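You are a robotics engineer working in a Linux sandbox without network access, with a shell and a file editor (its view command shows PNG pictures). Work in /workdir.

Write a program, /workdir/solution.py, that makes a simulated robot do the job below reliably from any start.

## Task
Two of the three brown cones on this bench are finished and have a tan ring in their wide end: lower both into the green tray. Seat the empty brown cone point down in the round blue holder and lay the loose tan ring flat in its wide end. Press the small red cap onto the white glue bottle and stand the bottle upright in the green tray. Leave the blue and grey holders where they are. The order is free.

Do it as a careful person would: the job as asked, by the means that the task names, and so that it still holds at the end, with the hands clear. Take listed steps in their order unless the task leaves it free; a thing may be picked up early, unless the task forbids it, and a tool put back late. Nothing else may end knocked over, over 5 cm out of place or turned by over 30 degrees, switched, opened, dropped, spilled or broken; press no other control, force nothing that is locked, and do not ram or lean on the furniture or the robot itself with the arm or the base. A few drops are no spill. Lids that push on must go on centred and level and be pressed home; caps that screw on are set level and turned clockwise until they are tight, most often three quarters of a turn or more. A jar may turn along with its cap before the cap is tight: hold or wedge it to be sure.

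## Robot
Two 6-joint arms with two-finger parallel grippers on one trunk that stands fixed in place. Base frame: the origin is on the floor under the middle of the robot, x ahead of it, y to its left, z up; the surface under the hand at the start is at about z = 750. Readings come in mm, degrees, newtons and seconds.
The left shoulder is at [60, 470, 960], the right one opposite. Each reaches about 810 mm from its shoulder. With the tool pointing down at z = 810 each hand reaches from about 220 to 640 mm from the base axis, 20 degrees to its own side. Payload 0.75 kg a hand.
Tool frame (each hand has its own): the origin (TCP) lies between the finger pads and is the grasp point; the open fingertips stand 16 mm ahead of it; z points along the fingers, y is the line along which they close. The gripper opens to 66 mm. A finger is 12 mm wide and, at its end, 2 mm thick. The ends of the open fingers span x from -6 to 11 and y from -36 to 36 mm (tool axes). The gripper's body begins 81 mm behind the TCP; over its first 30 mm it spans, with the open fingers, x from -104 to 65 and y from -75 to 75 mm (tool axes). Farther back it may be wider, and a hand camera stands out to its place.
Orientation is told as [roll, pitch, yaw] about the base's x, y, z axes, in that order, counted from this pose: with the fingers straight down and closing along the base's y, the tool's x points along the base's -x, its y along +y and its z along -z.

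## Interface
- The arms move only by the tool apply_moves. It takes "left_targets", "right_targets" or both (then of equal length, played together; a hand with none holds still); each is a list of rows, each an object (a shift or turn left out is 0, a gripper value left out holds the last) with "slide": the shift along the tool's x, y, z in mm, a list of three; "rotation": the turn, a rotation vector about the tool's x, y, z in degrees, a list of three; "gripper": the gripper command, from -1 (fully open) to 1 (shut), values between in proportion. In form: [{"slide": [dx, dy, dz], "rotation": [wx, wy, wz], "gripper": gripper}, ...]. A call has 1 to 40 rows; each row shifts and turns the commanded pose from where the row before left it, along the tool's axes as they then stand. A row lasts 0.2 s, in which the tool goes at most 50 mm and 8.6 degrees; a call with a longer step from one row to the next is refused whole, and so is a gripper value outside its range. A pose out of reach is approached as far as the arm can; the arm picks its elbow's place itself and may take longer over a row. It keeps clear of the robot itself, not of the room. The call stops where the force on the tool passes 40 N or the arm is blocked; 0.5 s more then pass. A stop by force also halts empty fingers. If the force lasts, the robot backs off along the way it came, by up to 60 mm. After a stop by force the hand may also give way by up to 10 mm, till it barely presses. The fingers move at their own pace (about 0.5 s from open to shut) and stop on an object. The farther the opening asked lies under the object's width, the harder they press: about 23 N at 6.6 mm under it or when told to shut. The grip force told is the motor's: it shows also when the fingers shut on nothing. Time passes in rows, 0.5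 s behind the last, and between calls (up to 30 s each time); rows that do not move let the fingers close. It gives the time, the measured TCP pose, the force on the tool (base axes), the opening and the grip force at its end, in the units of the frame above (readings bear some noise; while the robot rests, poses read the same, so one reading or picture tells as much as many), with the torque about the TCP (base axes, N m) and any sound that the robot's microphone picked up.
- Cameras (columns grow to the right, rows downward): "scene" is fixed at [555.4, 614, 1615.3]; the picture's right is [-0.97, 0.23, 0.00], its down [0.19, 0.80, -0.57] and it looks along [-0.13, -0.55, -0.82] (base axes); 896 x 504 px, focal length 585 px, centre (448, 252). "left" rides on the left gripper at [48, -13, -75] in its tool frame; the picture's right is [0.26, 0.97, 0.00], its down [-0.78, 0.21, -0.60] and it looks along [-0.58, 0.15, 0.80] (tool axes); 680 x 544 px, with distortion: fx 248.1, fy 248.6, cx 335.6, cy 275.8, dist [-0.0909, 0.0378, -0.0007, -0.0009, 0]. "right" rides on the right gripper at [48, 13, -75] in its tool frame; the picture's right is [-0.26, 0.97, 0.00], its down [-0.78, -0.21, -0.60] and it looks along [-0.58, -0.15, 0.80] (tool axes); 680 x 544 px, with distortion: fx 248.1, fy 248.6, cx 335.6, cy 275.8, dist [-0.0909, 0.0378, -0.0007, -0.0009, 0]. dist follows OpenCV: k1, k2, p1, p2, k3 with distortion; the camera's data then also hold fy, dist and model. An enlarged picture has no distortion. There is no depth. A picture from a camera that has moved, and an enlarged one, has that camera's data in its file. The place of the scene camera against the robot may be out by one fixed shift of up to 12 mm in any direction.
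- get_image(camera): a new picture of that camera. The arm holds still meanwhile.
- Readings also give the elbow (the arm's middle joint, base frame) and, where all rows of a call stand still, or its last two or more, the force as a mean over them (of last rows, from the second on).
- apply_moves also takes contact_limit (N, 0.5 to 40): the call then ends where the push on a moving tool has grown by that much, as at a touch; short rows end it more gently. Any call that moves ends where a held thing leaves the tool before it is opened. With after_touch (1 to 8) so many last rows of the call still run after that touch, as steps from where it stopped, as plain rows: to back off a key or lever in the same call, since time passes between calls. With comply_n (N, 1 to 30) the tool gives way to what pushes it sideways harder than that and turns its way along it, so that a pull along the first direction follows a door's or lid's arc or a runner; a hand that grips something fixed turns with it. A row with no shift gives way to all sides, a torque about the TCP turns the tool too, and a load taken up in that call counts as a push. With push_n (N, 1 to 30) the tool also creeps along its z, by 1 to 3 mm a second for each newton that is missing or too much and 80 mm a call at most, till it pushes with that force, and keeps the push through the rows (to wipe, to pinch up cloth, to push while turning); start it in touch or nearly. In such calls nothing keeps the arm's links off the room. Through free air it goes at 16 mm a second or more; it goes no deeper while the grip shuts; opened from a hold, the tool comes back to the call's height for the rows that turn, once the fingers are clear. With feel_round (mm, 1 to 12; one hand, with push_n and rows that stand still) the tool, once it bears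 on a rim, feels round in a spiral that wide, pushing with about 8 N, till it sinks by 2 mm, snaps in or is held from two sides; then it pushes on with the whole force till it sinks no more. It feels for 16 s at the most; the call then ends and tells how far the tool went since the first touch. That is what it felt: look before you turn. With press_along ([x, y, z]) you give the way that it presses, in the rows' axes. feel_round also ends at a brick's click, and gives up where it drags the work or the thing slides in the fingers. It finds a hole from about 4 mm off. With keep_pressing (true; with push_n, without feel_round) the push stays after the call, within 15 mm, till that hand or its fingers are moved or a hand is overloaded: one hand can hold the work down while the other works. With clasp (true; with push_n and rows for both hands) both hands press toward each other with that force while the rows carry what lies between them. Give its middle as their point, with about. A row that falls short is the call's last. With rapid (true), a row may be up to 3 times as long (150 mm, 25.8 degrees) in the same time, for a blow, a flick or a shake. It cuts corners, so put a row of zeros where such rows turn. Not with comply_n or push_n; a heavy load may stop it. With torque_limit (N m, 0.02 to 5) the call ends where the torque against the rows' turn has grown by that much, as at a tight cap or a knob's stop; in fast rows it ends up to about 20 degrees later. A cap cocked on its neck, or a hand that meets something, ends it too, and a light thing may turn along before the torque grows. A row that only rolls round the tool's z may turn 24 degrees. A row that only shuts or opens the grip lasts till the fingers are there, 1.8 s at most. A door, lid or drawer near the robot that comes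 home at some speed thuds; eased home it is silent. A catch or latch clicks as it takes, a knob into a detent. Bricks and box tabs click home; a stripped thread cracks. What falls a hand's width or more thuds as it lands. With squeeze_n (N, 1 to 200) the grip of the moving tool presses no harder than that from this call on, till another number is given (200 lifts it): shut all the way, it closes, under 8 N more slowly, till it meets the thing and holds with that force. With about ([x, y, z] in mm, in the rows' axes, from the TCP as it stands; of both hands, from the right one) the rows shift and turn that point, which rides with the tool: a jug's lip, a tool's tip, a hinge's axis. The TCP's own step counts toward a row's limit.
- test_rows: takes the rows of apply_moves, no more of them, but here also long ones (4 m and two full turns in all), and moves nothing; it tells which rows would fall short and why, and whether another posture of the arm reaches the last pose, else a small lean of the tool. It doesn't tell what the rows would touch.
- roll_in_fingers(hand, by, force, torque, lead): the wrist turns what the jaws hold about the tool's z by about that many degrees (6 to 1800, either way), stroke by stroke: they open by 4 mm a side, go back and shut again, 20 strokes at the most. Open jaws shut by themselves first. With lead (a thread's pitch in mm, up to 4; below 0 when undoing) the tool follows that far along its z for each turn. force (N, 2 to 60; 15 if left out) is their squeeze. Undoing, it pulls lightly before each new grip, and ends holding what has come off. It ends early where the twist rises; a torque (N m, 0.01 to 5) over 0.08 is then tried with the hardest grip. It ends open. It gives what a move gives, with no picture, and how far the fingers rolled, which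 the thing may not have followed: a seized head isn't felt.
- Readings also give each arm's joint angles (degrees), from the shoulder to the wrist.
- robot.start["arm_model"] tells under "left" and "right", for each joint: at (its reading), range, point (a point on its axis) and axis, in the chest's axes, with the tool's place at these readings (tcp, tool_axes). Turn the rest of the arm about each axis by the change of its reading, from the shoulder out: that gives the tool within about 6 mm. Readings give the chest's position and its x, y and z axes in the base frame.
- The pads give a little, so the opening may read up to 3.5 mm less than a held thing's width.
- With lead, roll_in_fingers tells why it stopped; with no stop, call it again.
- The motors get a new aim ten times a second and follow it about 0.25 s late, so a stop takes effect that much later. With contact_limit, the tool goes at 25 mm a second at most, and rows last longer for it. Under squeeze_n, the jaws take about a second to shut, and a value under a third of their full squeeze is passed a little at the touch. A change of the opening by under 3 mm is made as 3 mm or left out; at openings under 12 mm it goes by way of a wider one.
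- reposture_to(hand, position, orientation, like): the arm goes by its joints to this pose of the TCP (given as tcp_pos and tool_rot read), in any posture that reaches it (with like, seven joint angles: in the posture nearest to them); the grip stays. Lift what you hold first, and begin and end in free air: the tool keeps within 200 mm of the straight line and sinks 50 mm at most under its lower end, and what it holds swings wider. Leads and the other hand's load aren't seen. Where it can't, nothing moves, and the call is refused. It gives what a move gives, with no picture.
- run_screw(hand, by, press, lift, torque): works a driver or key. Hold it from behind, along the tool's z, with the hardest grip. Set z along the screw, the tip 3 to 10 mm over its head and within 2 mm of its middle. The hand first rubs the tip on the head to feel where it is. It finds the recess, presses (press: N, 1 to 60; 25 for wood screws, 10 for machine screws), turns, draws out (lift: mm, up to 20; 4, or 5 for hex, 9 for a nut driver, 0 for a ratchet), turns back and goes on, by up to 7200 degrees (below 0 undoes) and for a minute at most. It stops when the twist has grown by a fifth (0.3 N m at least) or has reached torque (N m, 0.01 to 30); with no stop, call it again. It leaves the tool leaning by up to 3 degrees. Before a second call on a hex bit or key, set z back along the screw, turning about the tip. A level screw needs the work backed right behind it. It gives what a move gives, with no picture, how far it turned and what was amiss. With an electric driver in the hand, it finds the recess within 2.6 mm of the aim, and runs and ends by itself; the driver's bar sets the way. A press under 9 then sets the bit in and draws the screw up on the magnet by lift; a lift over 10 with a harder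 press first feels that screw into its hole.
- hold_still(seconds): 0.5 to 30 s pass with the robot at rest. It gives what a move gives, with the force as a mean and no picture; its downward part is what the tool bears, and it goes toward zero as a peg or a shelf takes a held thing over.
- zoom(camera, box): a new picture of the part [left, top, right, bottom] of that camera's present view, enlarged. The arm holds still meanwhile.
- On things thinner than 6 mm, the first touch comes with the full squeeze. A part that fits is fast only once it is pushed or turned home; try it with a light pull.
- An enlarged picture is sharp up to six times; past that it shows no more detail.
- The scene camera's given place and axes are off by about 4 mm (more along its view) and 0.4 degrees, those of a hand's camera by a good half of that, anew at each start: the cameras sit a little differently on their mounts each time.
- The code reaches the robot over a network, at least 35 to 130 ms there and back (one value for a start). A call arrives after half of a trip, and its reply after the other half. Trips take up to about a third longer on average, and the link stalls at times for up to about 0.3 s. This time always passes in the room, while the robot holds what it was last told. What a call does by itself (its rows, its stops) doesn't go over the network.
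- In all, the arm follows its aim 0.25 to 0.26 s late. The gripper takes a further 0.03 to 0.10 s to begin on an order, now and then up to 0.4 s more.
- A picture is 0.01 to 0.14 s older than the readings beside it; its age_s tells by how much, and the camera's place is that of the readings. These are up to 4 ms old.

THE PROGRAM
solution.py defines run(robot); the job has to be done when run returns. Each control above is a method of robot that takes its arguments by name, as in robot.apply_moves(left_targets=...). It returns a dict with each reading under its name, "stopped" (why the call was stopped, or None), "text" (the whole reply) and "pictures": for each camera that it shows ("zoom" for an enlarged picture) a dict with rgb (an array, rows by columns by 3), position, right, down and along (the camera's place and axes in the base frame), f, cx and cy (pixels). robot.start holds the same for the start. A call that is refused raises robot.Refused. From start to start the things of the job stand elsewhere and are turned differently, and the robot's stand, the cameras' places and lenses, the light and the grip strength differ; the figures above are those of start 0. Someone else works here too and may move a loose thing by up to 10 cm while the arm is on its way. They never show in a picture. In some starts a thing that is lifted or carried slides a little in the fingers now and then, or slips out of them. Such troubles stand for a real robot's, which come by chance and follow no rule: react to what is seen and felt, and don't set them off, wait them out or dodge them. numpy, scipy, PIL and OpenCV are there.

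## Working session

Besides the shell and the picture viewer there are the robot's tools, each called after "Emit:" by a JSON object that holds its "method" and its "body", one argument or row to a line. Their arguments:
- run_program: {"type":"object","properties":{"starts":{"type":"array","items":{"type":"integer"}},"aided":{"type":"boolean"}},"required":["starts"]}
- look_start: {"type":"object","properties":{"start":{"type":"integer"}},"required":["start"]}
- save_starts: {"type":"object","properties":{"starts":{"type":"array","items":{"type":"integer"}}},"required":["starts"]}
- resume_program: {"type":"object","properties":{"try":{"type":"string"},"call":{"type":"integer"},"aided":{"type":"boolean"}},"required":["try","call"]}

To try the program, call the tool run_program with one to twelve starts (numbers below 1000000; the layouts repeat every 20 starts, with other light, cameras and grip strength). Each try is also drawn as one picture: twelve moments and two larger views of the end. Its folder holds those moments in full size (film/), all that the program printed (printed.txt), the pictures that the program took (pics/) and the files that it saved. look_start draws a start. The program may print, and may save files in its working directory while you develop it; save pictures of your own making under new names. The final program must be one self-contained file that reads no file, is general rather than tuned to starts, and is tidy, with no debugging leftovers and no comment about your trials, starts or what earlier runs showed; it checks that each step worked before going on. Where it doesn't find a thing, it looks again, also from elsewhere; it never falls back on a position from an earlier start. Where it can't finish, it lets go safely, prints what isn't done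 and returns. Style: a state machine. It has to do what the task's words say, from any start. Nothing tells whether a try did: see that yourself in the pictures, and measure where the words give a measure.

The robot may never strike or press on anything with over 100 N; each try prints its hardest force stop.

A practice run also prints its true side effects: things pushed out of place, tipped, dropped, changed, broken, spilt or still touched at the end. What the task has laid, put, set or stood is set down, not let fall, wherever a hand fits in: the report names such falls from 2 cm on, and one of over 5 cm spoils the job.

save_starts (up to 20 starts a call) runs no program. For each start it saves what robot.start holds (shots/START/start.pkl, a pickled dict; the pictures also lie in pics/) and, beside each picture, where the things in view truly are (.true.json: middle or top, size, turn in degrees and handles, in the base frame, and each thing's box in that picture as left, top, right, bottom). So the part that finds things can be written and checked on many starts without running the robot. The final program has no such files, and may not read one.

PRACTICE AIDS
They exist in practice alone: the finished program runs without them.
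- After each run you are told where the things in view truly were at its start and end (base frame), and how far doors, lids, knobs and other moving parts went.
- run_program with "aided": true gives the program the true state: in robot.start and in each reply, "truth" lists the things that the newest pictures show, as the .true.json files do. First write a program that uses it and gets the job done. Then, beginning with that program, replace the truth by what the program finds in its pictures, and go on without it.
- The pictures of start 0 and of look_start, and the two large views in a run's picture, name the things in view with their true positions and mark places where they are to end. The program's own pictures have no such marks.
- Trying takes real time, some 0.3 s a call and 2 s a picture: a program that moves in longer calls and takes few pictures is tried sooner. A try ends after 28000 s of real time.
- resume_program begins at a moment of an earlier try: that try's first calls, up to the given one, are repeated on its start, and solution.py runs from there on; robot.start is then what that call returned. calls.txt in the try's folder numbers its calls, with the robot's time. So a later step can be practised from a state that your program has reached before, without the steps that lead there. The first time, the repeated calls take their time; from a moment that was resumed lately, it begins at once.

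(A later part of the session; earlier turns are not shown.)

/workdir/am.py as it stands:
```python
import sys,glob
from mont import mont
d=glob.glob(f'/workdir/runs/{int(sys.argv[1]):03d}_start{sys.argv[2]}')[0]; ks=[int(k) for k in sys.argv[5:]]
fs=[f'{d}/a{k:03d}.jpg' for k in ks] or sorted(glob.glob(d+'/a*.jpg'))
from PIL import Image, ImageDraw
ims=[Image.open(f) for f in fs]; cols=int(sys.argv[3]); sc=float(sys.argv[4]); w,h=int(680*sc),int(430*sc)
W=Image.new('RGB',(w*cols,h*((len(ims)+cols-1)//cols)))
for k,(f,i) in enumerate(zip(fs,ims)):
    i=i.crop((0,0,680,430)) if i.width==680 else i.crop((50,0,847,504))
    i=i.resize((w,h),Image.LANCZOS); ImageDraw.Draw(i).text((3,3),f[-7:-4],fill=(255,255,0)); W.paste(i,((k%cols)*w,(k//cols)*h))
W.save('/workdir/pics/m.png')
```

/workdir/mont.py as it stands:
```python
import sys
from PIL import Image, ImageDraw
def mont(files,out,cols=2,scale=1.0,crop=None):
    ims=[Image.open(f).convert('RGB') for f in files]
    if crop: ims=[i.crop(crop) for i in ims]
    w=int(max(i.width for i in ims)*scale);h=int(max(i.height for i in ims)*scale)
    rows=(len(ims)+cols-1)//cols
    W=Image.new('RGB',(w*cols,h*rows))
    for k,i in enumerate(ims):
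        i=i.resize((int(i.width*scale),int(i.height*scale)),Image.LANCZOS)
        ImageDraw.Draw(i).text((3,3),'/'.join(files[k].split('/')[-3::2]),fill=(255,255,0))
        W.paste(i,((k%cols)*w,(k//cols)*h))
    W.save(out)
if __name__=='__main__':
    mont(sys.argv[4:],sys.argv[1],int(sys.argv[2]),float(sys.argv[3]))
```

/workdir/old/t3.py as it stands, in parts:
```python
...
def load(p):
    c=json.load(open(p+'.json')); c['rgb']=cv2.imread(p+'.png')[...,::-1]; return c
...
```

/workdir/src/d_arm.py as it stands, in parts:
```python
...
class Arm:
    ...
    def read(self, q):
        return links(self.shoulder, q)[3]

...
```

Emit:
{"method": "run_program", "body": {
  "starts": [0,1,2,3],
  "aided": true
}}

```text
start 0: the program ran to its end; ended at 935 s after 538 calls; force stops 0; side effects: none; picture: runs/010_start0/film.png
truly, at the start (base frame, mm): finished cone middle [405.0, 243.0, 804.0], turned -90.0 degrees; green packing tray middle [620.0, 93.0, 775.0], turned -90.0 degrees; finished cone middle [450.0, -97.0, 804.0], turned -90.0 degrees; brown cone middle [636.0, 342.0, 799.0], turned -152.0 degrees; blue cone holder top [405.0, 243.0, 755.0], turned -90.0 degrees; tan ring middle [374.0, 381.0, 758.0], turned -14.0 degrees; glue bottle middle [395.0, -4.0, 804.0], turned 101.0 degrees; green packing tray top [620.0, 93.0, 754.0], turned -90.0 degrees; cone holder middle [450.0, -97.0, 776.0], turned -90.0 degrees; glue bottle cap middle [400.0, -180.0, 767.0], turned -90.0 degrees; cone holder middle [405.0, 243.0, 776.0], turned -90.0 degrees; marker pen middle [700.0, -157.0, 759.0], turned -90.0 degrees
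truly, at the end (base frame, mm): finished cone middle [602.0, 115.0, 772.0], turned 29.0 degrees; green packing tray middle [620.0, 93.0, 775.0], turned -90.0 degrees; finished cone middle [450.0, -97.0, 804.0], turned -90.0 degrees; brown cone middle [405.0, 241.0, 804.0], turned 150.0 degrees; blue cone holder top [405.0, 241.0, 755.0], turned -90.0 degrees; tan ring middle [405.0, 241.0, 845.0], turned -30.0 degrees; glue bottle middle [520.0, 49.0, 808.0], turned 164.0 degrees; green packing tray top [620.0, 93.0, 754.0], turned -90.0 degrees; cone holder middle [405.0, 241.0, 776.0], turned -90.0 degrees; cone holder middle [450.0, -97.0, 776.0], turned -90.0 degrees; glue bottle cap middle [520.0, 49.0, 849.0], turned -51.0 degrees
lower: the bottle has slid in the fingers
carry: stopped: stopped in row 17 (left hand): the held thing left the tool; the commanded pose is now the measured one
approach: the tray has moved
approach: the tray has moved
approach: the tray has moved
approach: the tray has moved
approach: the tray has moved
approach: the tray has moved
approach: the tray has moved
Not done: a finished cone is not in the tray; the ring does not lie flat in its cone

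start 1: the program ran to its end; ended at 404 s after 218 calls; force stops 0; side effects: none; picture: runs/010_start1/film.png
truly, at the start (base frame, mm): finished cone middle [355.0, 148.0, 804.0], turned -90.0 degrees; green packing tray middle [570.0, -2.0, 775.0], turned -90.0 degrees; finished cone middle [400.0, -192.0, 804.0], turned -90.0 degrees; brown cone middle [610.0, 248.0, 799.0], turned 164.0 degrees; blue cone holder top [355.0, 148.0, 755.0], turned -90.0 degrees; tan ring middle [399.0, 305.0, 758.0], turned -82.0 degrees; glue bottle middle [335.0, -43.0, 804.0], turned 91.0 degrees; green packing tray top [570.0, -2.0, 754.0], turned -90.0 degrees; cone holder middle [400.0, -192.0, 776.0], turned -90.0 degrees; cone holder middle [355.0, 148.0, 776.0], turned -90.0 degrees; glue bottle cap middle [350.0, 70.0, 767.0], turned -90.0 degrees; marker pen middle [650.0, -252.0, 759.0], turned -90.0 degrees
truly, at the end (base frame, mm): finished cone middle [541.0, 21.0, 772.0], turned 13.0 degrees; green packing tray middle [570.0, -2.0, 775.0], turned -90.0 degrees; finished cone middle [506.0, -44.0, 772.0], turned 145.0 degrees; brown cone middle [356.0, 148.0, 804.0], turned 90.0 degrees; blue cone holder top [356.0, 148.0, 755.0], turned -90.0 degrees; tan ring middle [356.0, 147.0, 846.0], turned -90.0 degrees; glue bottle middle [472.0, 77.0, 808.0], turned 161.0 degrees; green packing tray top [570.0, -2.0, 754.0], turned -90.0 degrees; cone holder middle [356.0, 148.0, 776.0], turned -90.0 degrees; cone holder middle [399.0, -192.0, 776.0], turned -90.0 degrees; glue bottle cap middle [472.0, 77.0, 849.0], turned -91.0 degrees
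truly, parts that move: drill chuck turns from 0 (shut) to 360 (open) degrees: 0 at the start, 0 to 0 on the way, 0 at the end; drill quill slides from 0 (shut) to 46 (open) mm: -0 at the start, -0 to -0 on the way, -0 at the end
approach: the tray has moved
carry: the tray has moved
lower: the cap has slid in the fingers
lower: the second cone has moved
carry: the second cone has moved
The job is done.

start 2: the program ran to its end; ended at 351 s after 195 calls; force stops 0; side effects: none; picture: runs/010_start2/film.png
truly, at the start (base frame, mm): finished cone middle [375.0, 50.0, 804.0], turned -90.0 degrees; green packing tray middle [590.0, -100.0, 775.0], turned -90.0 degrees; finished cone middle [420.0, -290.0, 804.0], turned -90.0 degrees; brown cone middle [661.0, 100.0, 799.0], turned -93.0 degrees; blue cone holder top [375.0, 50.0, 755.0], turned -90.0 degrees; tan ring middle [419.0, 186.0, 758.0], turned -63.0 degrees; glue bottle middle [406.0, -74.0, 804.0], turned -22.0 degrees; green packing tray top [590.0, -100.0, 754.0], turned -90.0 degrees; cone holder middle [375.0, 50.0, 776.0], turned -90.0 degrees; glue bottle cap middle [400.0, -180.0, 767.0], turned -90.0 degrees; cone holder middle [420.0, -290.0, 776.0], turned -90.0 degrees
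truly, at the end (base frame, mm): finished cone middle [585.0, -70.0, 772.0], turned 31.0 degrees; green packing tray middle [590.0, -100.0, 775.0], turned -90.0 degrees; finished cone middle [526.0, -141.0, 772.0], turned 66.0 degrees; brown cone middle [374.0, 48.0, 804.0], turned -153.0 degrees; blue cone holder top [374.0, 48.0, 755.0], turned -93.0 degrees; tan ring middle [373.0, 48.0, 846.0], turned -153.0 degrees; glue bottle middle [488.0, -21.0, 808.0], turned -3.0 degrees; green packing tray top [590.0, -100.0, 754.0], turned -90.0 degrees; cone holder middle [419.0, -290.0, 776.0], turned -90.0 degrees; cone holder middle [374.0, 48.0, 776.0], turned -93.0 degrees; glue bottle cap middle [488.0, -21.0, 849.0], turned -36.0 degrees
approach: the ring has moved
lower: the ring has slid in the fingers
The job is done.

start 3: the program ran to its end; ended at 366 s after 151 calls; force stops 0; side effects: glue tipped; picture: runs/010_start3/film.png
truly, at the start (base frame, mm): finished cone middle [405.0, 16.0, 804.0], turned -90.0 degrees; green packing tray middle [620.0, -134.0, 775.0], turned -90.0 degrees; finished cone middle [450.0, -324.0, 804.0], turned -90.0 degrees; brown cone middle [497.0, 139.0, 799.0], turned -68.0 degrees; blue cone holder top [405.0, 16.0, 755.0], turned -90.0 degrees; tan ring middle [384.0, 232.0, 758.0], turned 37.0 degrees; glue bottle middle [400.0, -219.0, 804.0], turned -179.0 degrees; green packing tray top [620.0, -134.0, 754.0], turned -90.0 degrees; glue bottle cap middle [400.0, -80.0, 767.0], turned -90.0 degrees; cone holder middle [450.0, -324.0, 776.0], turned -90.0 degrees; cone holder middle [405.0, 16.0, 776.0], turned -90.0 degrees
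truly, at the end (base frame, mm): finished cone middle [596.0, -98.0, 772.0], turned 46.0 degrees; green packing tray middle [620.0, -134.0, 775.0], turned -90.0 degrees; finished cone middle [600.0, -178.0, 772.0], turned -179.0 degrees; brown cone middle [497.0, 139.0, 799.0], turned -68.0 degrees; blue cone holder top [404.0, 15.0, 755.0], turned -90.0 degrees; tan ring middle [384.0, 232.0, 758.0], turned 37.0 degrees; glue bottle middle [385.0, -157.0, 760.0], turned -170.0 degrees; green packing tray top [620.0, -134.0, 754.0], turned -90.0 degrees; glue bottle cap middle [378.0, -117.0, 760.0], turned -175.0 degrees; cone holder middle [450.0, -324.0, 776.0], turned -90.0 degrees; cone holder middle [404.0, 15.0, 776.0], turned -90.0 degrees
approach: the cap is gone
approach: the cap is gone
approach: the cap is gone
approach: the cap is gone
approach: the cap is gone
approach: the cap is gone
Not done: the cap is not pressed onto the bottle; the bottle does not stand in the tray; the empty cone is not seated in the blue holder; the ring does not lie flat in its cone
```

```bash
cd /workdir && cat > lg.py <<'E'
import sys,glob,re
d=glob.glob(f'/workdir/runs/{int(sys.argv[1]):03d}_start{sys.argv[2]}')[0]
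ls=open(d+'/log.txt').read().split('\n')
if len(sys.argv)==3:
    for k,l in enumerate(ls):
        if re.match(r'(== (survey|approach|put_back|finish|give_up|nudge)|TROUBLE|  SLIDE|   !!|  find .* True)',l) and k>11: print(k,l[:170])
else:
    for k in range(int(sys.argv[3]),min(len(ls),int(sys.argv[4]))):
        l=ls[k]
        if len(sys.argv)>5 and re.match(sys.argv[5],l): continue
        print(k,re.sub(r' +',' ',l)[:230])
E
python lg.py 10 0 | head -90
```

```text
18   find cap True 0.1s 0.75 [ 287.6 -243.7  766.3]  e[-112  -64   -1] t0/0
26   find cap True 0.0s 0.91 [ 396.4 -187.2  766.3]  e[-4 -7 -1] t0/0
29 == approach first cone call 21 t 40.0 real 50
68 == approach cap call 45 t 89.4 real 121
105    !! 69 apply_moves None heard: snap snap
112   find tray True 0.2s 0.60 [620.8  85.5 774.9]  e[ 1 -7  0] t0/0
119 == approach bottle call 74 t 146.8 real 204
140   SLIDE [16.7  0.  18.5] [-1.9 -5.8  1.4]
143 TROUBLE the bottle has slid in the fingers
168 == approach empty cone call 101 t 195.7 real 277
208 == approach ring call 130 t 253.1 real 351
227    !! 141 apply_moves stopped in row 17 (left hand): the held thing left the tool; the commanded pose is now the measured one stopped in row 17 (left hand): the held thin
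228 TROUBLE stopped: stopped in row 17 (left hand): the held thing left the tool; the commanded pose is now the measured one
233 == survey ring call 144 t 282.4 real 396
303 == approach second cone call 183 t 347.9 real 494
311   find tray True 0.2s 0.72 [983.4 148.1 774.8]  e[363  55   0] t0/0
315 TROUBLE the tray has moved
319 == survey second cone call 197 t 378.0 real 521
322   find tray True 0.3s 0.81 [618.9  82.7 777.1]  e[ -1 -10   2] t1/0
392 == approach second cone call 235 t 435.2 real 613
400   find tray True 0.2s 0.72 [966.9 143.  774.7]  e[347  50   0] t0/0
404 TROUBLE the tray has moved
408 == survey second cone call 247 t 461.6 real 651
411   find tray True 0.3s 0.82 [619.   82.5 777.1]  e[ -1 -11   2] t1/0
481 == approach second cone call 285 t 518.2 real 752
489   find tray True 0.2s 0.71 [981.1 131.4 774.9]  e[361  38   0] t0/0
493 TROUBLE the tray has moved
497 == survey second cone call 300 t 548.9 real 789
500   find tray True 0.2s 0.83 [619.   82.2 777. ]  e[ -1 -11   2] t1/0
570 == approach second cone call 338 t 604.5 real 878
578   find tray True 0.2s 0.71 [980.8 151.6 774.9]  e[361  59   0] t0/0
582 TROUBLE the tray has moved
586 == survey second cone call 350 t 630.4 real 908
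589   find tray True 0.2s 0.82 [619.1  82.1 777. ]  e[ -1 -11   2] t1/0
659 == approach second cone call 388 t 687.0 real 1009
667   find tray True 0.2s 0.71 [982.7 148.5 774.8]  e[363  55   0] t0/0
671 TROUBLE the tray has moved
675 == survey second cone call 401 t 714.3 real 1047
678   find tray True 0.2s 0.83 [619.1  81.9 777. ]  e[ -1 -11   2] t1/0
748 == approach second cone call 439 t 770.7 real 1132
753   find tray True 0.2s 0.52 [734.5 110.7 776.6]  e[115  18   2] t0/0
756 TROUBLE the tray has moved
760 == survey second cone call 449 t 793.2 real 1149
761   find tray True 0.2s 0.84 [619.2  81.8 777. ]  e[ -1 -11   2] t1/0
832 == approach second cone call 487 t 848.9 real 1216
840   find tray True 0.2s 0.72 [979.9 142.4 774.9]  e[360  49   0] t0/0
844 TROUBLE the tray has moved
848 == survey second cone call 499 t 874.9 real 1239
851   find tray True 0.2s 0.84 [619.2  81.6 777. ]  e[ -1 -11   2] t1/0
920 == finish second cone call 537 t 930.5 real 1302
```

```bash
cd /workdir && python lg.py 10 3; python lg.py 10 1;  python lg.py 10 2
```

```text
14   find cap True 0.1s 0.99 [395.2 -81.  766.3]  e[-5 -1 -1] t0/0
17 == approach first cone call 10 t 25.6 real 34
53 == approach second cone call 36 t 70.6 real 93
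91 == approach cap call 64 t 124.6 real 176
130    !! 90 apply_moves None heard: snap snap
141 == survey cap call 95 t 171.7 real 240
144   find cap True 0.1s 1.00 [ 386.4 -291.   766.3]  e[-10 -70 -79] t0/0
145   find bottle True 3.9s 0.58 [373.5  40.1 804. ]  e[-23 261   0] t0/0
148 == approach cap call 97 t 176.7 real 249
154 TROUBLE the cap is gone
157 == survey cap call 103 t 195.2 real 269
158   find cap True 0.4s 0.81 [ 321.2 -369.2  755.7]  e[ -57 -252   -4] t92/91
162 == approach cap call 106 t 205.2 real 284
168 TROUBLE the cap is gone
171 == survey cap call 112 t 223.3 real 300
175 == approach cap call 115 t 237.5 real 311
181 TROUBLE the cap is gone
184 == survey cap call 121 t 255.1 real 326
188 == approach cap call 124 t 269.3 real 342
194 TROUBLE the cap is gone
197 == survey cap call 130 t 287.3 real 366
201 == approach cap call 133 t 301.5 real 388
207 TROUBLE the cap is gone
210 == survey cap call 139 t 319.2 real 410
214 == approach cap call 142 t 333.6 real 426
220 TROUBLE the cap is gone
223 == survey cap call 148 t 351.4 real 448
226 == finish cap call 151 t 365.6 real 462
15   find tray True 0.2s 0.48 [463.2   4.8 774.7]  e[-107    7    0] t0/0
22 == approach first cone call 14 t 36.1 real 47
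24   find tray True 0.2s 0.51 [558.1  76.3 775.6]  e[-12  78   1] t0/0
27 TROUBLE the tray has moved
30 == survey first cone call 20 t 49.6 real 59
31   find tray True 0.2s 0.48 [582.    5.5 774.7]  e[12  7  0] t0/0
40 == approach first cone call 27 t 64.1 real 75
54   find tray True 0.2s 0.55 [572.4   5.8 775.4]  e[2 8 0] t0/0
57 TROUBLE the tray has moved
66   SLIDE [-3.9  0.6  0.3] [0.1 1.4 2.5]
82 == survey first cone call 53 t 109.4 real 150
89 == approach second cone call 56 t 118.5 real 165
125 == survey second cone call 80 t 167.0 real 227
133 == approach cap call 84 t 179.5 real 243
157   find bottle True 1.0s 0.71 [345.2 -37.6 804. ]  e[10  5  0] t0/0
160 TROUBLE the cap has slid in the fingers
184    !! 115 apply_moves None heard: snap snap
196 == survey cap call 120 t 239.4 real 326
203 == approach bottle call 123 t 243.9 real 333
229   find second cone True 0.7s 0.64 [519.2 -47.1 771.4]  e[13 -3 -1] t71/71
232 TROUBLE the second cone has moved
237   find second cone True 0.7s 0.66 [518.2 -38.9 771.3]  e[12  5 -1] t71/71
240 TROUBLE the second cone has moved
265 == survey bottle call 157 t 301.1 real 447
272 == approach empty cone call 160 t 306.6 real 455
290   SLIDE [-1.4 -0.5  0.1] [-1.6  0.5 -2.4]
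309 == survey empty cone call 188 t 354.4 real 517
316 == approach ring call 193 t 366.0 real 530
349 == survey ring call 215 t 398.0 real 575
355 == finish ring call 218 t 402.2 real 584
13   find bottle True 0.5s 0.73 [410.1 -73.6 804. ]  e[4 0 0] t0/0
17 == approach first cone call 10 t 25.6 real 34
54 == approach second cone call 38 t 75.4 real 102
92 == approach cap call 64 t 126.7 real 180
128    !! 92 apply_moves None heard: snap snap
141 == approach bottle call 97 t 178.8 real 251
158   SLIDE [-2.1 -0.4  2. ] [-0.5  1.7 -2.4]
180 == approach empty cone call 120 t 216.9 real 310
217 == approach ring call 151 t 269.2 real 386
221   find ring True 0.3s 0.86 [491.4 228.6 757.6]  e[0 4 0] t0/0
224 TROUBLE the ring has moved
227 == survey ring call 157 t 282.9 real 406
231 == approach ring call 159 t 287.1 real 413
257   find empty cone True 0.6s 0.76 [375.7  48.7 801.8]  e[ 0  1 -2] t1/1
260 TROUBLE the ring has slid in the fingers
294 == survey ring call 193 t 345.4 real 510
296   find second cone True 1.5s 0.80 [ 528.6 -141.1  771.4]  e[ 3  0 -1] t71/71
298 == finish ring call 195 t 351.0 real 516
```

```bash
cd /workdir && python lg.py 10 3 108 170 '     errors'; python lg.py 10 2 120 134 '     errors';python lg.py 10 0 98 110 '     errors'; python lg.py 10 1 176 190 '     errors'
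```

```text
108  find cap False 0.4s
109  look 25 scene 0.5s tray 0.5 0.53 | blue 1.0 0.93 | grey 0.1 0.50 | firs 1.0 0.65 | seco 1.0 0.96 | empt 0.3 0.99 | cap 1.0 0.65 e[-4 0 -1] t0/0 | bott 0.0 0.00 e[-3 -1 0] t0/0 
110 == grip cap call 75 t 144.3 real 202
111  grip 0 -> 12.7 32.3
112  move [396.7 -77.9 821.8] calls 77..77 miss 1.0 [ 0.1 0.9 0.1 0.2 -0.3 -0.1] F [ 9. 7.7 -1.3]
113 == carry cap call 77 t 149.0 real 206
114  find second cone False 0.0s
115  look 26 right 0.2s tray 0.1 0.31 | blue 0.2 0.95 | seco 0.2 0.05 | cap 0.7 0.28 e[-4 1 -2] t0/1 | bott 0.0 0.00 e[-3 -1 0] t0/0 
117  way cap right 0.1 [ 33. 12. 103. 7. 56. -1.]
118 == lower cap call 79 t 152.9 real 211
119  look 27 right 0.2s tray 0.1 0.53 | grey 1.0 0.95 | seco 0.1 0.27 | cap 0.7 0.58 e[-3 0 -4] t4/1 | bott 1.0 0.85 e[-3 -1 0] t0/0 
121  move [ 400.2 -217.6 918.1] calls 81..81 miss 2.4 [ 1.5 0.8 1.5 -0.1 -0.4 -0. ] F [2.8 1.5 0.7]
122  move [ 400.2 -217.6 901.1] calls 82..83 miss 0.4 [ 0.2 0.2 0.3 0. -0.2 -0. ] F [ 2.1 1.3 -1.6]
123  look 28 right 0.2s tray 0.1 0.46 | grey 1.0 0.94 | seco 0.1 0.39 | cap 0.7 0.70 e[-3 0 -4] t1/4 | bott 1.0 0.85 e[-3 0 0] t0/0 
125 == press cap call 84 t 158.4 real 220
126  move [ 400.7 -217.3 867.4] calls 85..86 miss 0.5 [-0.1 0.4 -0.1 0.1 -0. -0.1] F [-2.6 -1.3 -1.7]
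127  press 87 [-0.3 0.3 3.7 -0. 0. 0.1] cmd [-0.1 -0.6 -0. -0.1 0.1 0. ] F [5.2 4.6 2.9] 12.7
128  press 88 [-2.1 -0.8 1.5 -0.2 0.3 0.1] cmd [-0.1 -0.1 -0. -0.2 0.1 0. ] F [1.5 2.3 6.3] 12.7
129  press 89 [-2.2 -1.9 -3. -0.6 0.4 0.2] cmd [-0.2 0.2 0.1 0.1 -0.1 0. ] F [2.5 0.9 9.2] 12.7
130  !! 90 apply_moves None heard: snap snap
131  press 90 [-0.5 -0.9 -6.2 -0.1 0.1 -0.1] cmd [-0.1 1. 0.4 -0.1 -0. -0. ] F [ 5.7 4. 17.8] 12.7
132  press 91 [-0.3 -0.5 -5.7 0. -0. -0.2] cmd [-0.1 -0.4 -0.4 0.1 -0.1 -0.1] F [-3.2 -3.7 4.2] 12.7
133 == release cap call 91 t 167.9 real 232
134  grip 36 -> 35.8 0.0
135 == check cap call 92 t 169.1 real 233
136  move [ 398.3 -221.9 917.6] calls 93..93 miss 1.2 [ 0.2 0.2 -1.2 0.2 -0.2 0.1] F [ 2.5 1.6 -2.7]
137  look 29 right 0.2s tray 0.4 0.70 | grey 1.0 0.91 | firs 1.0 0.44 | seco 0.4 0.51 | cap 0.7 0.63 e[ 1 1 -7] t0/0 | bott 0.8 0.57 e[1 1 0] t0/0 
139  find bottle False 1.1s
140  look 30 scene 1.3s tray 1.0 0.71 | blue 1.0 0.98 | grey 0.7 0.92 | firs 1.0 0.51 | seco 1.0 0.93 | empt 1.0 1.00 | ring 1.0 0.86 | cap 0.0 0.00 e[ 1 1 -7] t0/0 | bott 0.7 0.21 e[1 1 0] t0/0 
141 == survey cap call 95 t 171.7 real 240
142  find bottle False 1.1s
143  look 31 scene 1.3s tray 1.0 0.71 | blue 1.0 0.98 | grey 0.9 0.95 | firs 1.0 0.50 | seco 1.0 0.89 | empt 1.0 1.00 | ring 1.0 0.84 | cap 0.0 0.00 e[ 1 1 -7] t0/0 | bott 0.7 0.23 e[1 1 0] t0/0 
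144  find cap True 0.1s 1.00 [ 386.4 -291. 766.3] e[-10 -70 -79] t0/0
145  find bottle True 3.9s 0.58 [373.5 40.1 804. ] e[-23 261 0] t0/0
146 == choose cap call 97 t 176.7 real 249
147  way cap right 3.5 [ 45. 23. 110. -27. 63. 131.]
148 == approach cap call 97 t 176.7 real 249
149  grip 36 -> 35.8 0.0
150  find cap False 0.5s
151  look 32 right 0.7s grey 0.7 0.72 | seco 0.1 0.00 | cap 1.0 0.00 e[ 8 -174 6] t0/91 | bott 0.0 0.00 e[-12 197 44] t0/91 
153  look 33 scene 0.1s tray 0.3 0.76 | grey 0.7 0.75 | firs 0.4 0.85 | seco 1.0 0.95 | cap 0.0 0.00 e[ 8 -174 6] t0/91 | bott 0.0 0.00 e[-11 197 44] t0/91 
154 TROUBLE the cap is gone
155 == recover cap call 102 t 193.2 real 268
156  grip 36 -> 35.8 0.0
157 == survey cap call 103 t 195.2 real 269
158  find cap True 0.4s 0.81 [ 321.2 -369.2 755.7] e[ -57 -252 -4] t92/91
159  look 34 scene 0.6s tray 1.0 0.71 | blue 0.7 0.98 | grey 0.9 0.95 | firs 1.0 0.52 | seco 1.0 0.90 | empt 1.0 0.99 | ring 1.0 0.85 | cap 1.0 0.81 e[ -57 -252 -4] t92/91 | bott 0.8 0.60 e[-12 197 44] t0/91 MOVED ['cap']
160 == choose cap call 106 t 205.2 real 283
161  way cap right 17.0 [ 35. 26. 110. -12. 74. 159.]
162 == approach cap call 106 t 205.2 real 284
163  grip 36 -> 35.8 0.2
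164  find cap False 0.6s
165  look 35 right 0.7s grey 0.3 0.49 | cap 1.0 0.02 e[ -57 -252 -4] t92/91 | bott 0.0 0.00 e[-12 197 44] t0/91 
167  look 36 scene 0.1s tray 0.2 0.80 | grey 0.9 0.82 | seco 0.3 0.89 | cap 0.0 0.00 e[ -57 -252 -4] t92/91 | bott 0.0 0.00 e[-12 197 44] t0/91 
168 TROUBLE the cap is gone
169 == recover cap call 111 t 221.3 real 299
120  move [410.2 -70.2 914.3] calls 82..82 miss 3.0 [ 1.9 -2.2 -0.3 -0.2 0. -0.2] F [-5.3 -6.2 -4.7]
121  move [410.2 -70.2 897.3] calls 83..85 miss 0.5 [-0.2 -0.3 -0.3 0.1 0.1 -0.2] F [-1.7 -2.6 -3.4]
122  look 28 right 0.2s tray 0.4 0.56 | blue 0.6 0.92 | firs 0.1 0.35 | seco 0.9 0.71 | empt 0.3 0.74 | cap 0.7 0.85 e[1 1 0] t0/1 | bott 1.0 0.77 e[3 2 0] t0/0 
124 == press cap call 86 t 163.8 real 231
125  move [410.3 -70.1 863.1] calls 87..89 miss 1.3 [-0.5 0.6 1. 0.1 0. -0.2] F [6.2 5.9 0.9]
126  press 90 [-1.5 0.1 4.7 -0.2 0.3 0. ] cmd [-0.2 -0.8 0.2 -0.1 -0.3 -0.1] F [2.8 3.9 1.2] 12.5
127  press 91 [-2.7 -3. 1. -0.6 0.7 0. ] cmd [-0.1 -0.1 -0.1 -0.2 -0.3 0. ] F [3.2 4.3 5.8] 12.5
128  !! 92 apply_moves None heard: snap snap
129  press 92 [-1.5 -1.5 -0.7 -0.2 0.3 0. ] cmd [-0.1 0.8 0.2 -0.3 -0.2 0.1] F [-2.5 -2. 11.7] 12.5
130  press 93 [ 0.1 -0.3 0.3 0. -0. 0. ] cmd [-0.1 -0.6 -0.1 -0.2 -0.5 0. ] F [-12.2 -13.1 0. ] 12.5
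131 == release cap call 93 t 174.1 real 244
132  grip 36 -> 36.3 0.0
133 == check cap call 94 t 176.1 real 246
98  find bottle False 1.2s
99  look 23 right 1.5s tray 0.3 0.65 | blue 0.2 1.00 | grey 0.4 0.79 | firs 0.2 0.28 | seco 0.3 0.52 | bott 1.0 0.50 e[-3 -6 0] t0/0 | cap 0.8 0.74 e[-4 -8 -1] t0/2 
101 == press cap call 64 t 132.2 real 181
102  move [392.2 -10. 864.1] calls 65..66 miss 0.7 [ 0.5 -0.4 0. -0.1 0.1 -0.1] F [-5.4 -6.3 -3. ]
103  press 67 [-0.4 -1.1 3.8 -0.2 0.2 -0.1] cmd [ 0.1 -0.6 -0. -0. -0. -0. ] F [-5.2 -7.6 2. ] 12.7
104  press 68 [-1.6 -1.8 -0.5 -0.6 0.5 -0.2] cmd [ 0. -0.2 0.3 0.1 0. -0.2] F [4.2 5.3 7.5] 12.7
105  !! 69 apply_moves None heard: snap snap
106  press 69 [-1.8 -0.7 -1.6 -0.3 0.3 0.2] cmd [-0. 0.8 0.7 -0. -0.1 0.1] F [ 2.2 3.3 14.9] 12.7
107  press 70 [-1.1 -0. -1.5 -0. 0.1 0.2] cmd [-0. -0.6 -0.1 -0.1 -0.4 0.1] F [-2.2 -3.8 3.8] 12.7
108 == release cap call 70 t 142.7 real 193
109  grip 36 -> 35.8 0.0
176  find tray False 0.2s
177  find bottle False 1.0s
178  look 40 left 1.4s tray 0.2 0.00 | firs 0.9 0.60 | seco 0.5 0.34 | cap 0.7 0.74 e[10 5 -2] t0/2 | bott 1.0 0.67 e[10 6 0] t0/0 
180 == press cap call 108 t 221.6 real 306
181  move [346.6 -39. 866.2] calls 109..112 miss 0.2 [-0.1 -0.1 0. 0.1 0.1 -0.1] F [ 2.2 -5.9 0.6]
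182  press 113 [-0.6 1.1 2.5 0.3 0. 0. ] cmd [ 0.1 -0.7 -0.2 -0.2 0.2 0.1] F [ 4.4 -8.9 3.6] 12.3
183  press 114 [-2. 2.1 -0.9 0.5 0.5 -0.2] cmd [ 0. 0. -0. 0. 0.2 -0.2] F [-1.7 2.4 6.2] 12.3
184  !! 115 apply_moves None heard: snap snap
185  press 115 [-0.9 1.2 -2.4 0.3 0.3 0.3] cmd [ 0.1 0.9 0.5 -0.1 0.1 0.2] F [ 3.5 -5.6 14.7] 12.3
186  press 116 [-0.5 0.8 -2.2 0.2 0.2 0.2] cmd [ 0. -0.7 -0.2 0. -0.5 0.1] F [-12. 20.4 -0.4] 12.3
187 == release cap call 116 t 235.4 real 320
188  grip 36 -> 36.3 0.1
189 == check cap call 117 t 236.6 real 321
```

```bash
cd /workdir && python am.py 10 3 3 0.75 24 26 27 28 29 31
```

```text
(no output)
```

View /workdir/pics/m.png

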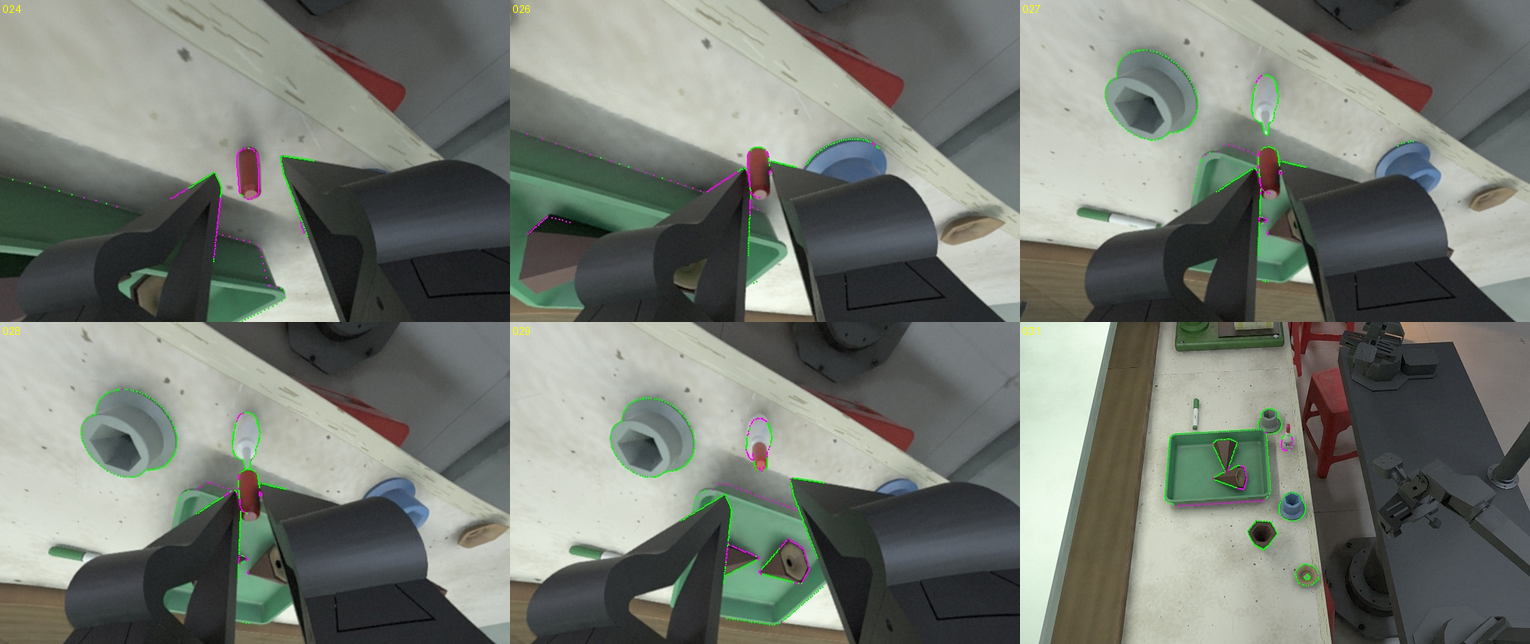

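```bash
cd /workdir && python lg.py 10 0 222 240 '     errors'; python lg.py 10 0 300 318 '     errors'; python lg.py 10 1 0 30 '     errors'
```

```text
222  grip 0 -> 56.6 22.6
223  move [378. 374.5 816. ] calls 139..139 miss 0.8 [-0.1 0.8 -0.2 0. 0. 0.1] F [ 3.1 -1.9 -0.2]
224 == carry ring call 139 t 274.7 real 383
225  look 47 left 0.2s blue 0.1 0.89 | empt 0.0 0.00 e[-1 -5 -1] t0/0 | ring 0.9 0.83 e[-1 -5 -1] t1/0 
227  !! 141 apply_moves stopped in row 17 (left hand): the held thing left the tool; the commanded pose is now the measured one stopped in row 17 (left hand): the held thing left the tool; the commanded pose is now the measured one No
228 TROUBLE stopped: stopped in row 17 (left hand): the held thing left the tool; the commanded pose is now the measured one
229 == recover ring call 141 t 279.1 real 393
230  grip 0 -> 0.0 16.8
231  grip 66.0 -> 66.0 0.0
232  grip 66.0 -> 66.0 0.0
233 == survey ring call 144 t 282.4 real 396
234  look 48 scene 0.1s tray 1.0 0.71 | blue 0.7 0.91 | grey 0.6 0.96 | firs 1.0 0.48 | seco 0.7 0.95 | empt 0.8 0.90 e[-1 -5 -1] t0/0 | ring 0.1 0.00 e[ -1 -4 -87] t0/0 | bott 0.7 0.56 | cap 0.5 0.80 
235  find first cone False 1.4s
236  find ring False 0.0s
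237  find ring False 0.0s
238  look 49 scene 0.4s tray 0.9 0.52 | blue 0.7 0.89 | firs 1.0 0.71 | empt 0.8 0.89 e[-1 -5 -1] t0/0 | ring 0.3 0.00 e[ -1 -4 -87] t0/0 | bott 0.7 0.44 | cap 1.0 0.75 
239  find ring False 0.1s
300  find ring False 0.1s
301 == choose ring call 183 t 347.9 real 491
302  way second cone left 16.7 [-70. 45. 92. -65. -41. 36.]
303 == approach second cone call 183 t 347.9 real 494
304  grip 66.0 -> 66.0 0.1
305  look 71 left 0.2s tray 0.5 0.75 e[-1 -8 0] t0/0 | grey 0.9 0.61 | firs 0.4 0.54 | seco 0.6 0.92 e[-3 -7 -1] t0/0 | bott 0.4 0.65 | cap 0.4 0.84 
307  move [407.5 -80.9 832.8] calls 190..191 miss 1.2 [ 0.8 0.8 -0.1 0. 0.2 0.1] F [ 1.6 -3. -3.2]
308  look 72 left 0.1s tray 0.6 0.52 e[-1 -8 0] t0/0 | grey 0.9 0.49 | firs 0.2 0.37 | seco 0.6 0.95 e[-3 -7 -1] t0/0 | bott 0.3 0.56 
310  move [434.9 -96.9 821.3] calls 193..194 miss 0.7 [ 0.1 -0. -0.7 0. 0.3 0.1] F [-2. 5.4 0.1]
311  find tray True 0.2s 0.72 [983.4 148.1 774.8] e[363 55 0] t0/0
312  find second cone False 0.5s
313  look 73 left 1.0s tray 0.7 0.72 e[363 55 0] t0/0 | grey 0.7 0.47 | seco 0.6 0.50 e[-3 -7 -1] t0/0 MOVED ['tray']
315 TROUBLE the tray has moved
316 == recover second cone call 195 t 373.3 real 518
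317  grip 66.0 -> 66.0 0.1
0 == survey None call 0 t None real 0
1  look 1 scene 0.0s 
2  find tray True 0.4s 0.49 [586.9 9.2 774.9] e[17 11 0] t0/0
3  find blue holder True 0.1s 0.77 [370.5 155. 775. ] e[16 7 -1] t0/0
4  find grey holder True 0.2s 0.66 [ 418.5 -182.1 775. ] e[18 10 -1] t0/0
5  find first cone True 0.2s 0.92 [369.5 154.4 802.6] e[14 6 -1] t0/0
6  find second cone True 0.4s 0.83 [ 416.2 -184.9 802.6] e[16 7 -1] t0/0
7  find empty cone True 0.2s 0.59 [622.4 255.5 798.7] e[12 7 0] t0/0
8  find ring True 0.2s 0.91 [411.3 310.2 757.7] e[12 5 0] t0/0
9  find cap True 0.1s 0.97 [364.2 75.7 766.3] e[14 6 -1] t0/0
10  find bottle True 1.4s 0.76 [347.5 -39.9 804. ] e[13 3 0] t0/0
11  look 2 left 0.2s tray 0.8 0.53 | blue 0.7 1.00 | firs 0.7 0.90 | empt 0.2 0.93 | ring 1.0 0.79 | cap 0.8 1.00 | bott 0.7 0.64 
12  find empty cone False 2.1s
13  look 3 right 0.3s tray 0.8 0.40 | blue 0.7 0.98 | grey 0.6 0.88 | seco 0.7 0.84 | cap 0.8 0.99 | bott 1.0 0.52 
14  find empty cone False 2.8s
15  find tray True 0.2s 0.48 [463.2 4.8 774.7] e[-107 7 0] t0/0
16  look 4 scene 0.3s tray 0.5 0.55 | blue 0.8 0.92 | firs 0.4 0.97 | empt 1.0 0.61 | ring 1.0 0.82 | cap 1.0 0.94 MOVED ['tray']
17  find empty cone False 0.8s
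18  find tray False 0.2s
19  look 5 left 0.3s tray 0.3 0.02 | empt 1.0 0.96 
20 == choose None call 14 t 36.1 real 45
21  way first cone left 3.4 [-13. 22. 131. 95. -60. -28.]
22 == approach first cone call 14 t 36.1 real 47
23  grip 66.0 -> 66.0 0.1
24  find tray True 0.2s 0.51 [558.1 76.3 775.6] e[-12 78 1] t0/0
25  look 6 left 0.4s tray 0.5 0.54 e[-12 78 1] t0/0 | blue 0.8 0.86 | firs 0.6 0.92 e[10 5 -1] t0/0 MOVED ['tray']
27 TROUBLE the tray has moved
28 == recover first cone call 19 t 48.1 real 58
29  grip 66.0 -> 66.0 0.1
```

```bash
cd /workdir && python - <<'E'
from PIL import Image, ImageDraw
fs=['010_start0/a048','010_start0/a073','010_start0/a050','010_start1/a004','010_start1/a006','010_start1/a040']
W=Image.new('RGB',(1530,700))
for k,f in enumerate(fs):
    i=Image.open(f'runs/{f}.jpg'); i=i.crop((0,0,680,466)) if i.width==680 else i.crop((80,0,815,504))
    i=i.resize((510,350),Image.LANCZOS); ImageDraw.Draw(i).text((3,3),f,fill=(255,255,0)); W.paste(i,(k%3*510,k//3*350))
W.save('pics/m.png')
E
```

```text
(no output)
```

View /workdir/pics/m.png

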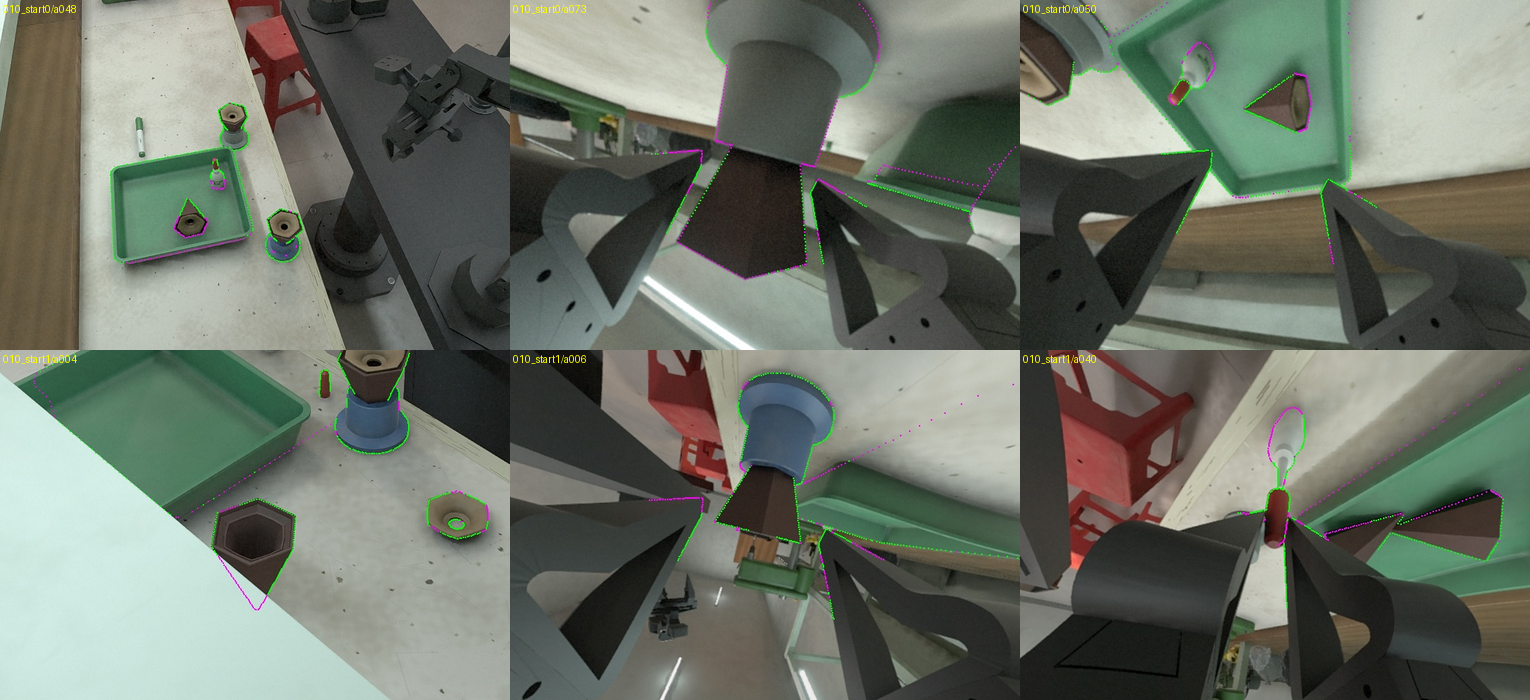

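```bash
cd /workdir && cat lib.py | head -40; python lg.py 10 0 132 150; python - <<'E'
import pickle
s=pickle.load(open('/workdir/runs/010_start0/s030.pkl','rb'))
print(s.keys(), s['meta'].keys())
E
ls runs/010_start0/pics | head -5; ls shots/0 shots/0/pics
```

```text
import os
os.environ['OPENBLAS_NUM_THREADS']='1'; os.environ['OMP_NUM_THREADS']='1'
import glob,json,pickle,time,sys
for _f in sorted(glob.glob('/workdir/src/[a-y]_*.py')):
    exec(compile(open(_f).read(),_f,'exec'))
np.set_printoptions(precision=2,suppress=True,linewidth=190)
def loadpic(p):
    c=json.load(open(p+'.json')); c['rgb']=np.ascontiguousarray(cv2.imread(p+'.png')[...,::-1]); return c
def draw(view,things,others=(),s=1):
    im=cv2.resize((255*(view.rgb/255.)**0.7).astype(np.uint8),None,fx=s,fy=s,interpolation=cv2.INTER_CUBIC)
    for t in things:
        o=Outline(view,t,list(things)+list(others)+view.blinds)
        if o.count<1: continue
        off,w=o.measure(4)
        for uv,d,ww in zip(o.uv,off,w):
            col=(0,255,0) if ww>0.4 and abs(d)<1.5 else (255,0,255)
            x,y=np.round((uv+0.5)*s-0.5).astype(int); im[max(y,0):y+2,max(x,0):x+2]=col
    return im
def truth_things(s):
    th={}
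    for c in ['scene','left','right']:
        for t in json.load(open(f'/workdir/shots/{s%20}/pics/000_{c}.true.json'))['things']:
            th[(t['name'],tuple(t.get('centre',t.get('top'))))]=t
    out={}; by=[t['top'][1] for t in th.values() if t['name']=='blue cone holder'][0]
    for t in th.values():
        if 'centre' not in t: continue
        n={'finished cone':('cone',CONE),'brown cone':('empty cone',CONE),'green packing tray':('tray',TRAY),'tan ring':('ring',RING),'glue bottle':('bottle',BOTTLE),'glue bottle cap':('cap',CAP)}.get(t['name'])
        if n is None: continue
        T=pose([*t['centre'][:2],t['foot_top_z'][0]],rot_z(t['yaw'])); name=n[0]
        if name=='cone':
            h='blue' if t['centre'][1]==by else 'grey'; name='first cone' if h=='blue' else 'second cone'
            out[h+' holder']=Thing(h+' holder',BLUE_HOLDER if h=='blue' else GREY_HOLDER,pose([*t['centre'][:2],750]))
        out[name]=Thing(name,n[1],T)
    return out
def tile(ims,cols,path,scale=1):
    if scale!=1: ims=[cv2.resize(i,None,fx=scale,fy=scale,interpolation=cv2.INTER_AREA) for i in ims]
    h=max(i.shape[0] for i in ims);w=max(i.shape[1] for i in ims)
    W=np.zeros((h*((len(ims)+cols-1)//cols),w*cols,3),np.uint8)
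    for k,i in enumerate(ims): W[(k//cols)*h:(k//cols)*h+i.shape[0],(k%cols)*w:(k%cols)*w+i.shape[1]]=i
    cv2.imwrite(path,W[...,::-1])
132 == grip bottle call 83 t 167.4 real 226
133  grip 0 -> 14.4 23.0
134  move [386.2 -10.8 868.9] calls 85..85 miss 2.1 [-1.2 -0.2 1.7 0.2 0.5 -0.1] F [ -3.2 -12.7 -0.5]
135 == carry bottle call 85 t 172.3 real 231
136  look 29 right 0.3s tray 0.4 0.63 e[ 0 -8 0] t0/0 | grey 0.8 0.66 | firs 0.8 0.44 | seco 0.4 0.77 | empt 0.3 1.00 | bott 0.6 0.15 e[-7 -7 26] t2/0 | cap 0.1 0.52 
137  errors [-1.5 -0. -0.3 3.4 0.3 -2.5 -6.7 -8. -1.8] in tool [11.9 0.5 23.3] axis [-73. 4. -69.] doubt 2.5
138  way bottle right 6.7 [ 54. 49. 56. -31. 34. 44.]
139 == lower bottle call 87 t 177.3 real 239
140  SLIDE [16.7 0. 18.5] [-1.9 -5.8 1.4]
141  look 30 right 0.2s tray 0.6 0.98 e[ 0 -8 0] t0/0 | firs 0.6 0.38 | empt 0.8 0.90 | bott 0.7 0.52 e[-4 -8 0] t4/3 | cap 0.6 0.71 
142  errors [-1.4 -0.1 -0.2 3.3 0.3 -2.2 -6.3 -7.7 -1.8] in tool [28.1 0.4 44. ] axis [-68. -1. -74.] doubt 2.0
143 TROUBLE the bottle has slid in the fingers
144 == recover bottle call 88 t 177.3 real 241
145  grip 0 -> 12.0 23.1
146 == carry bottle call 89 t 178.5 real 242
147  look 31 right 0.2s tray 0.5 0.97 e[ 0 -8 0] t0/0 | firs 0.6 0.38 | empt 1.0 0.87 | bott 0.7 0.52 e[-3 -8 0] t4/3 | cap 0.6 0.70 
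148  errors [-1.4 -0.1 -0.2 3.3 0.3 -2.2 -6.2 -7.6 -1.8] in tool [27.9 0.3 45.1] axis [-69. -1. -73.] doubt 1.8
149  way bottle right 4.5 [ 47. 47. 52. 11. 39. -19.]
dict_keys(['cov', 'spans', 'scene', 'arms', 'things', 'cam', 'meta', 'truth']) dict_keys(['position', 'right', 'down', 'along', 'f', 'cx', 'cy', 'fy', 'dist', 'model', 'age_s'])
000_left.json
000_left.png
000_right.json
000_right.png
000_scene.json
shots/0:
pics
start.pkl

shots/0/pics:
000_left.json
000_left.png
000_left.true.json
000_right.json
000_right.png
000_right.true.json
000_scene.json
000_scene.png
000_scene.true.json
```

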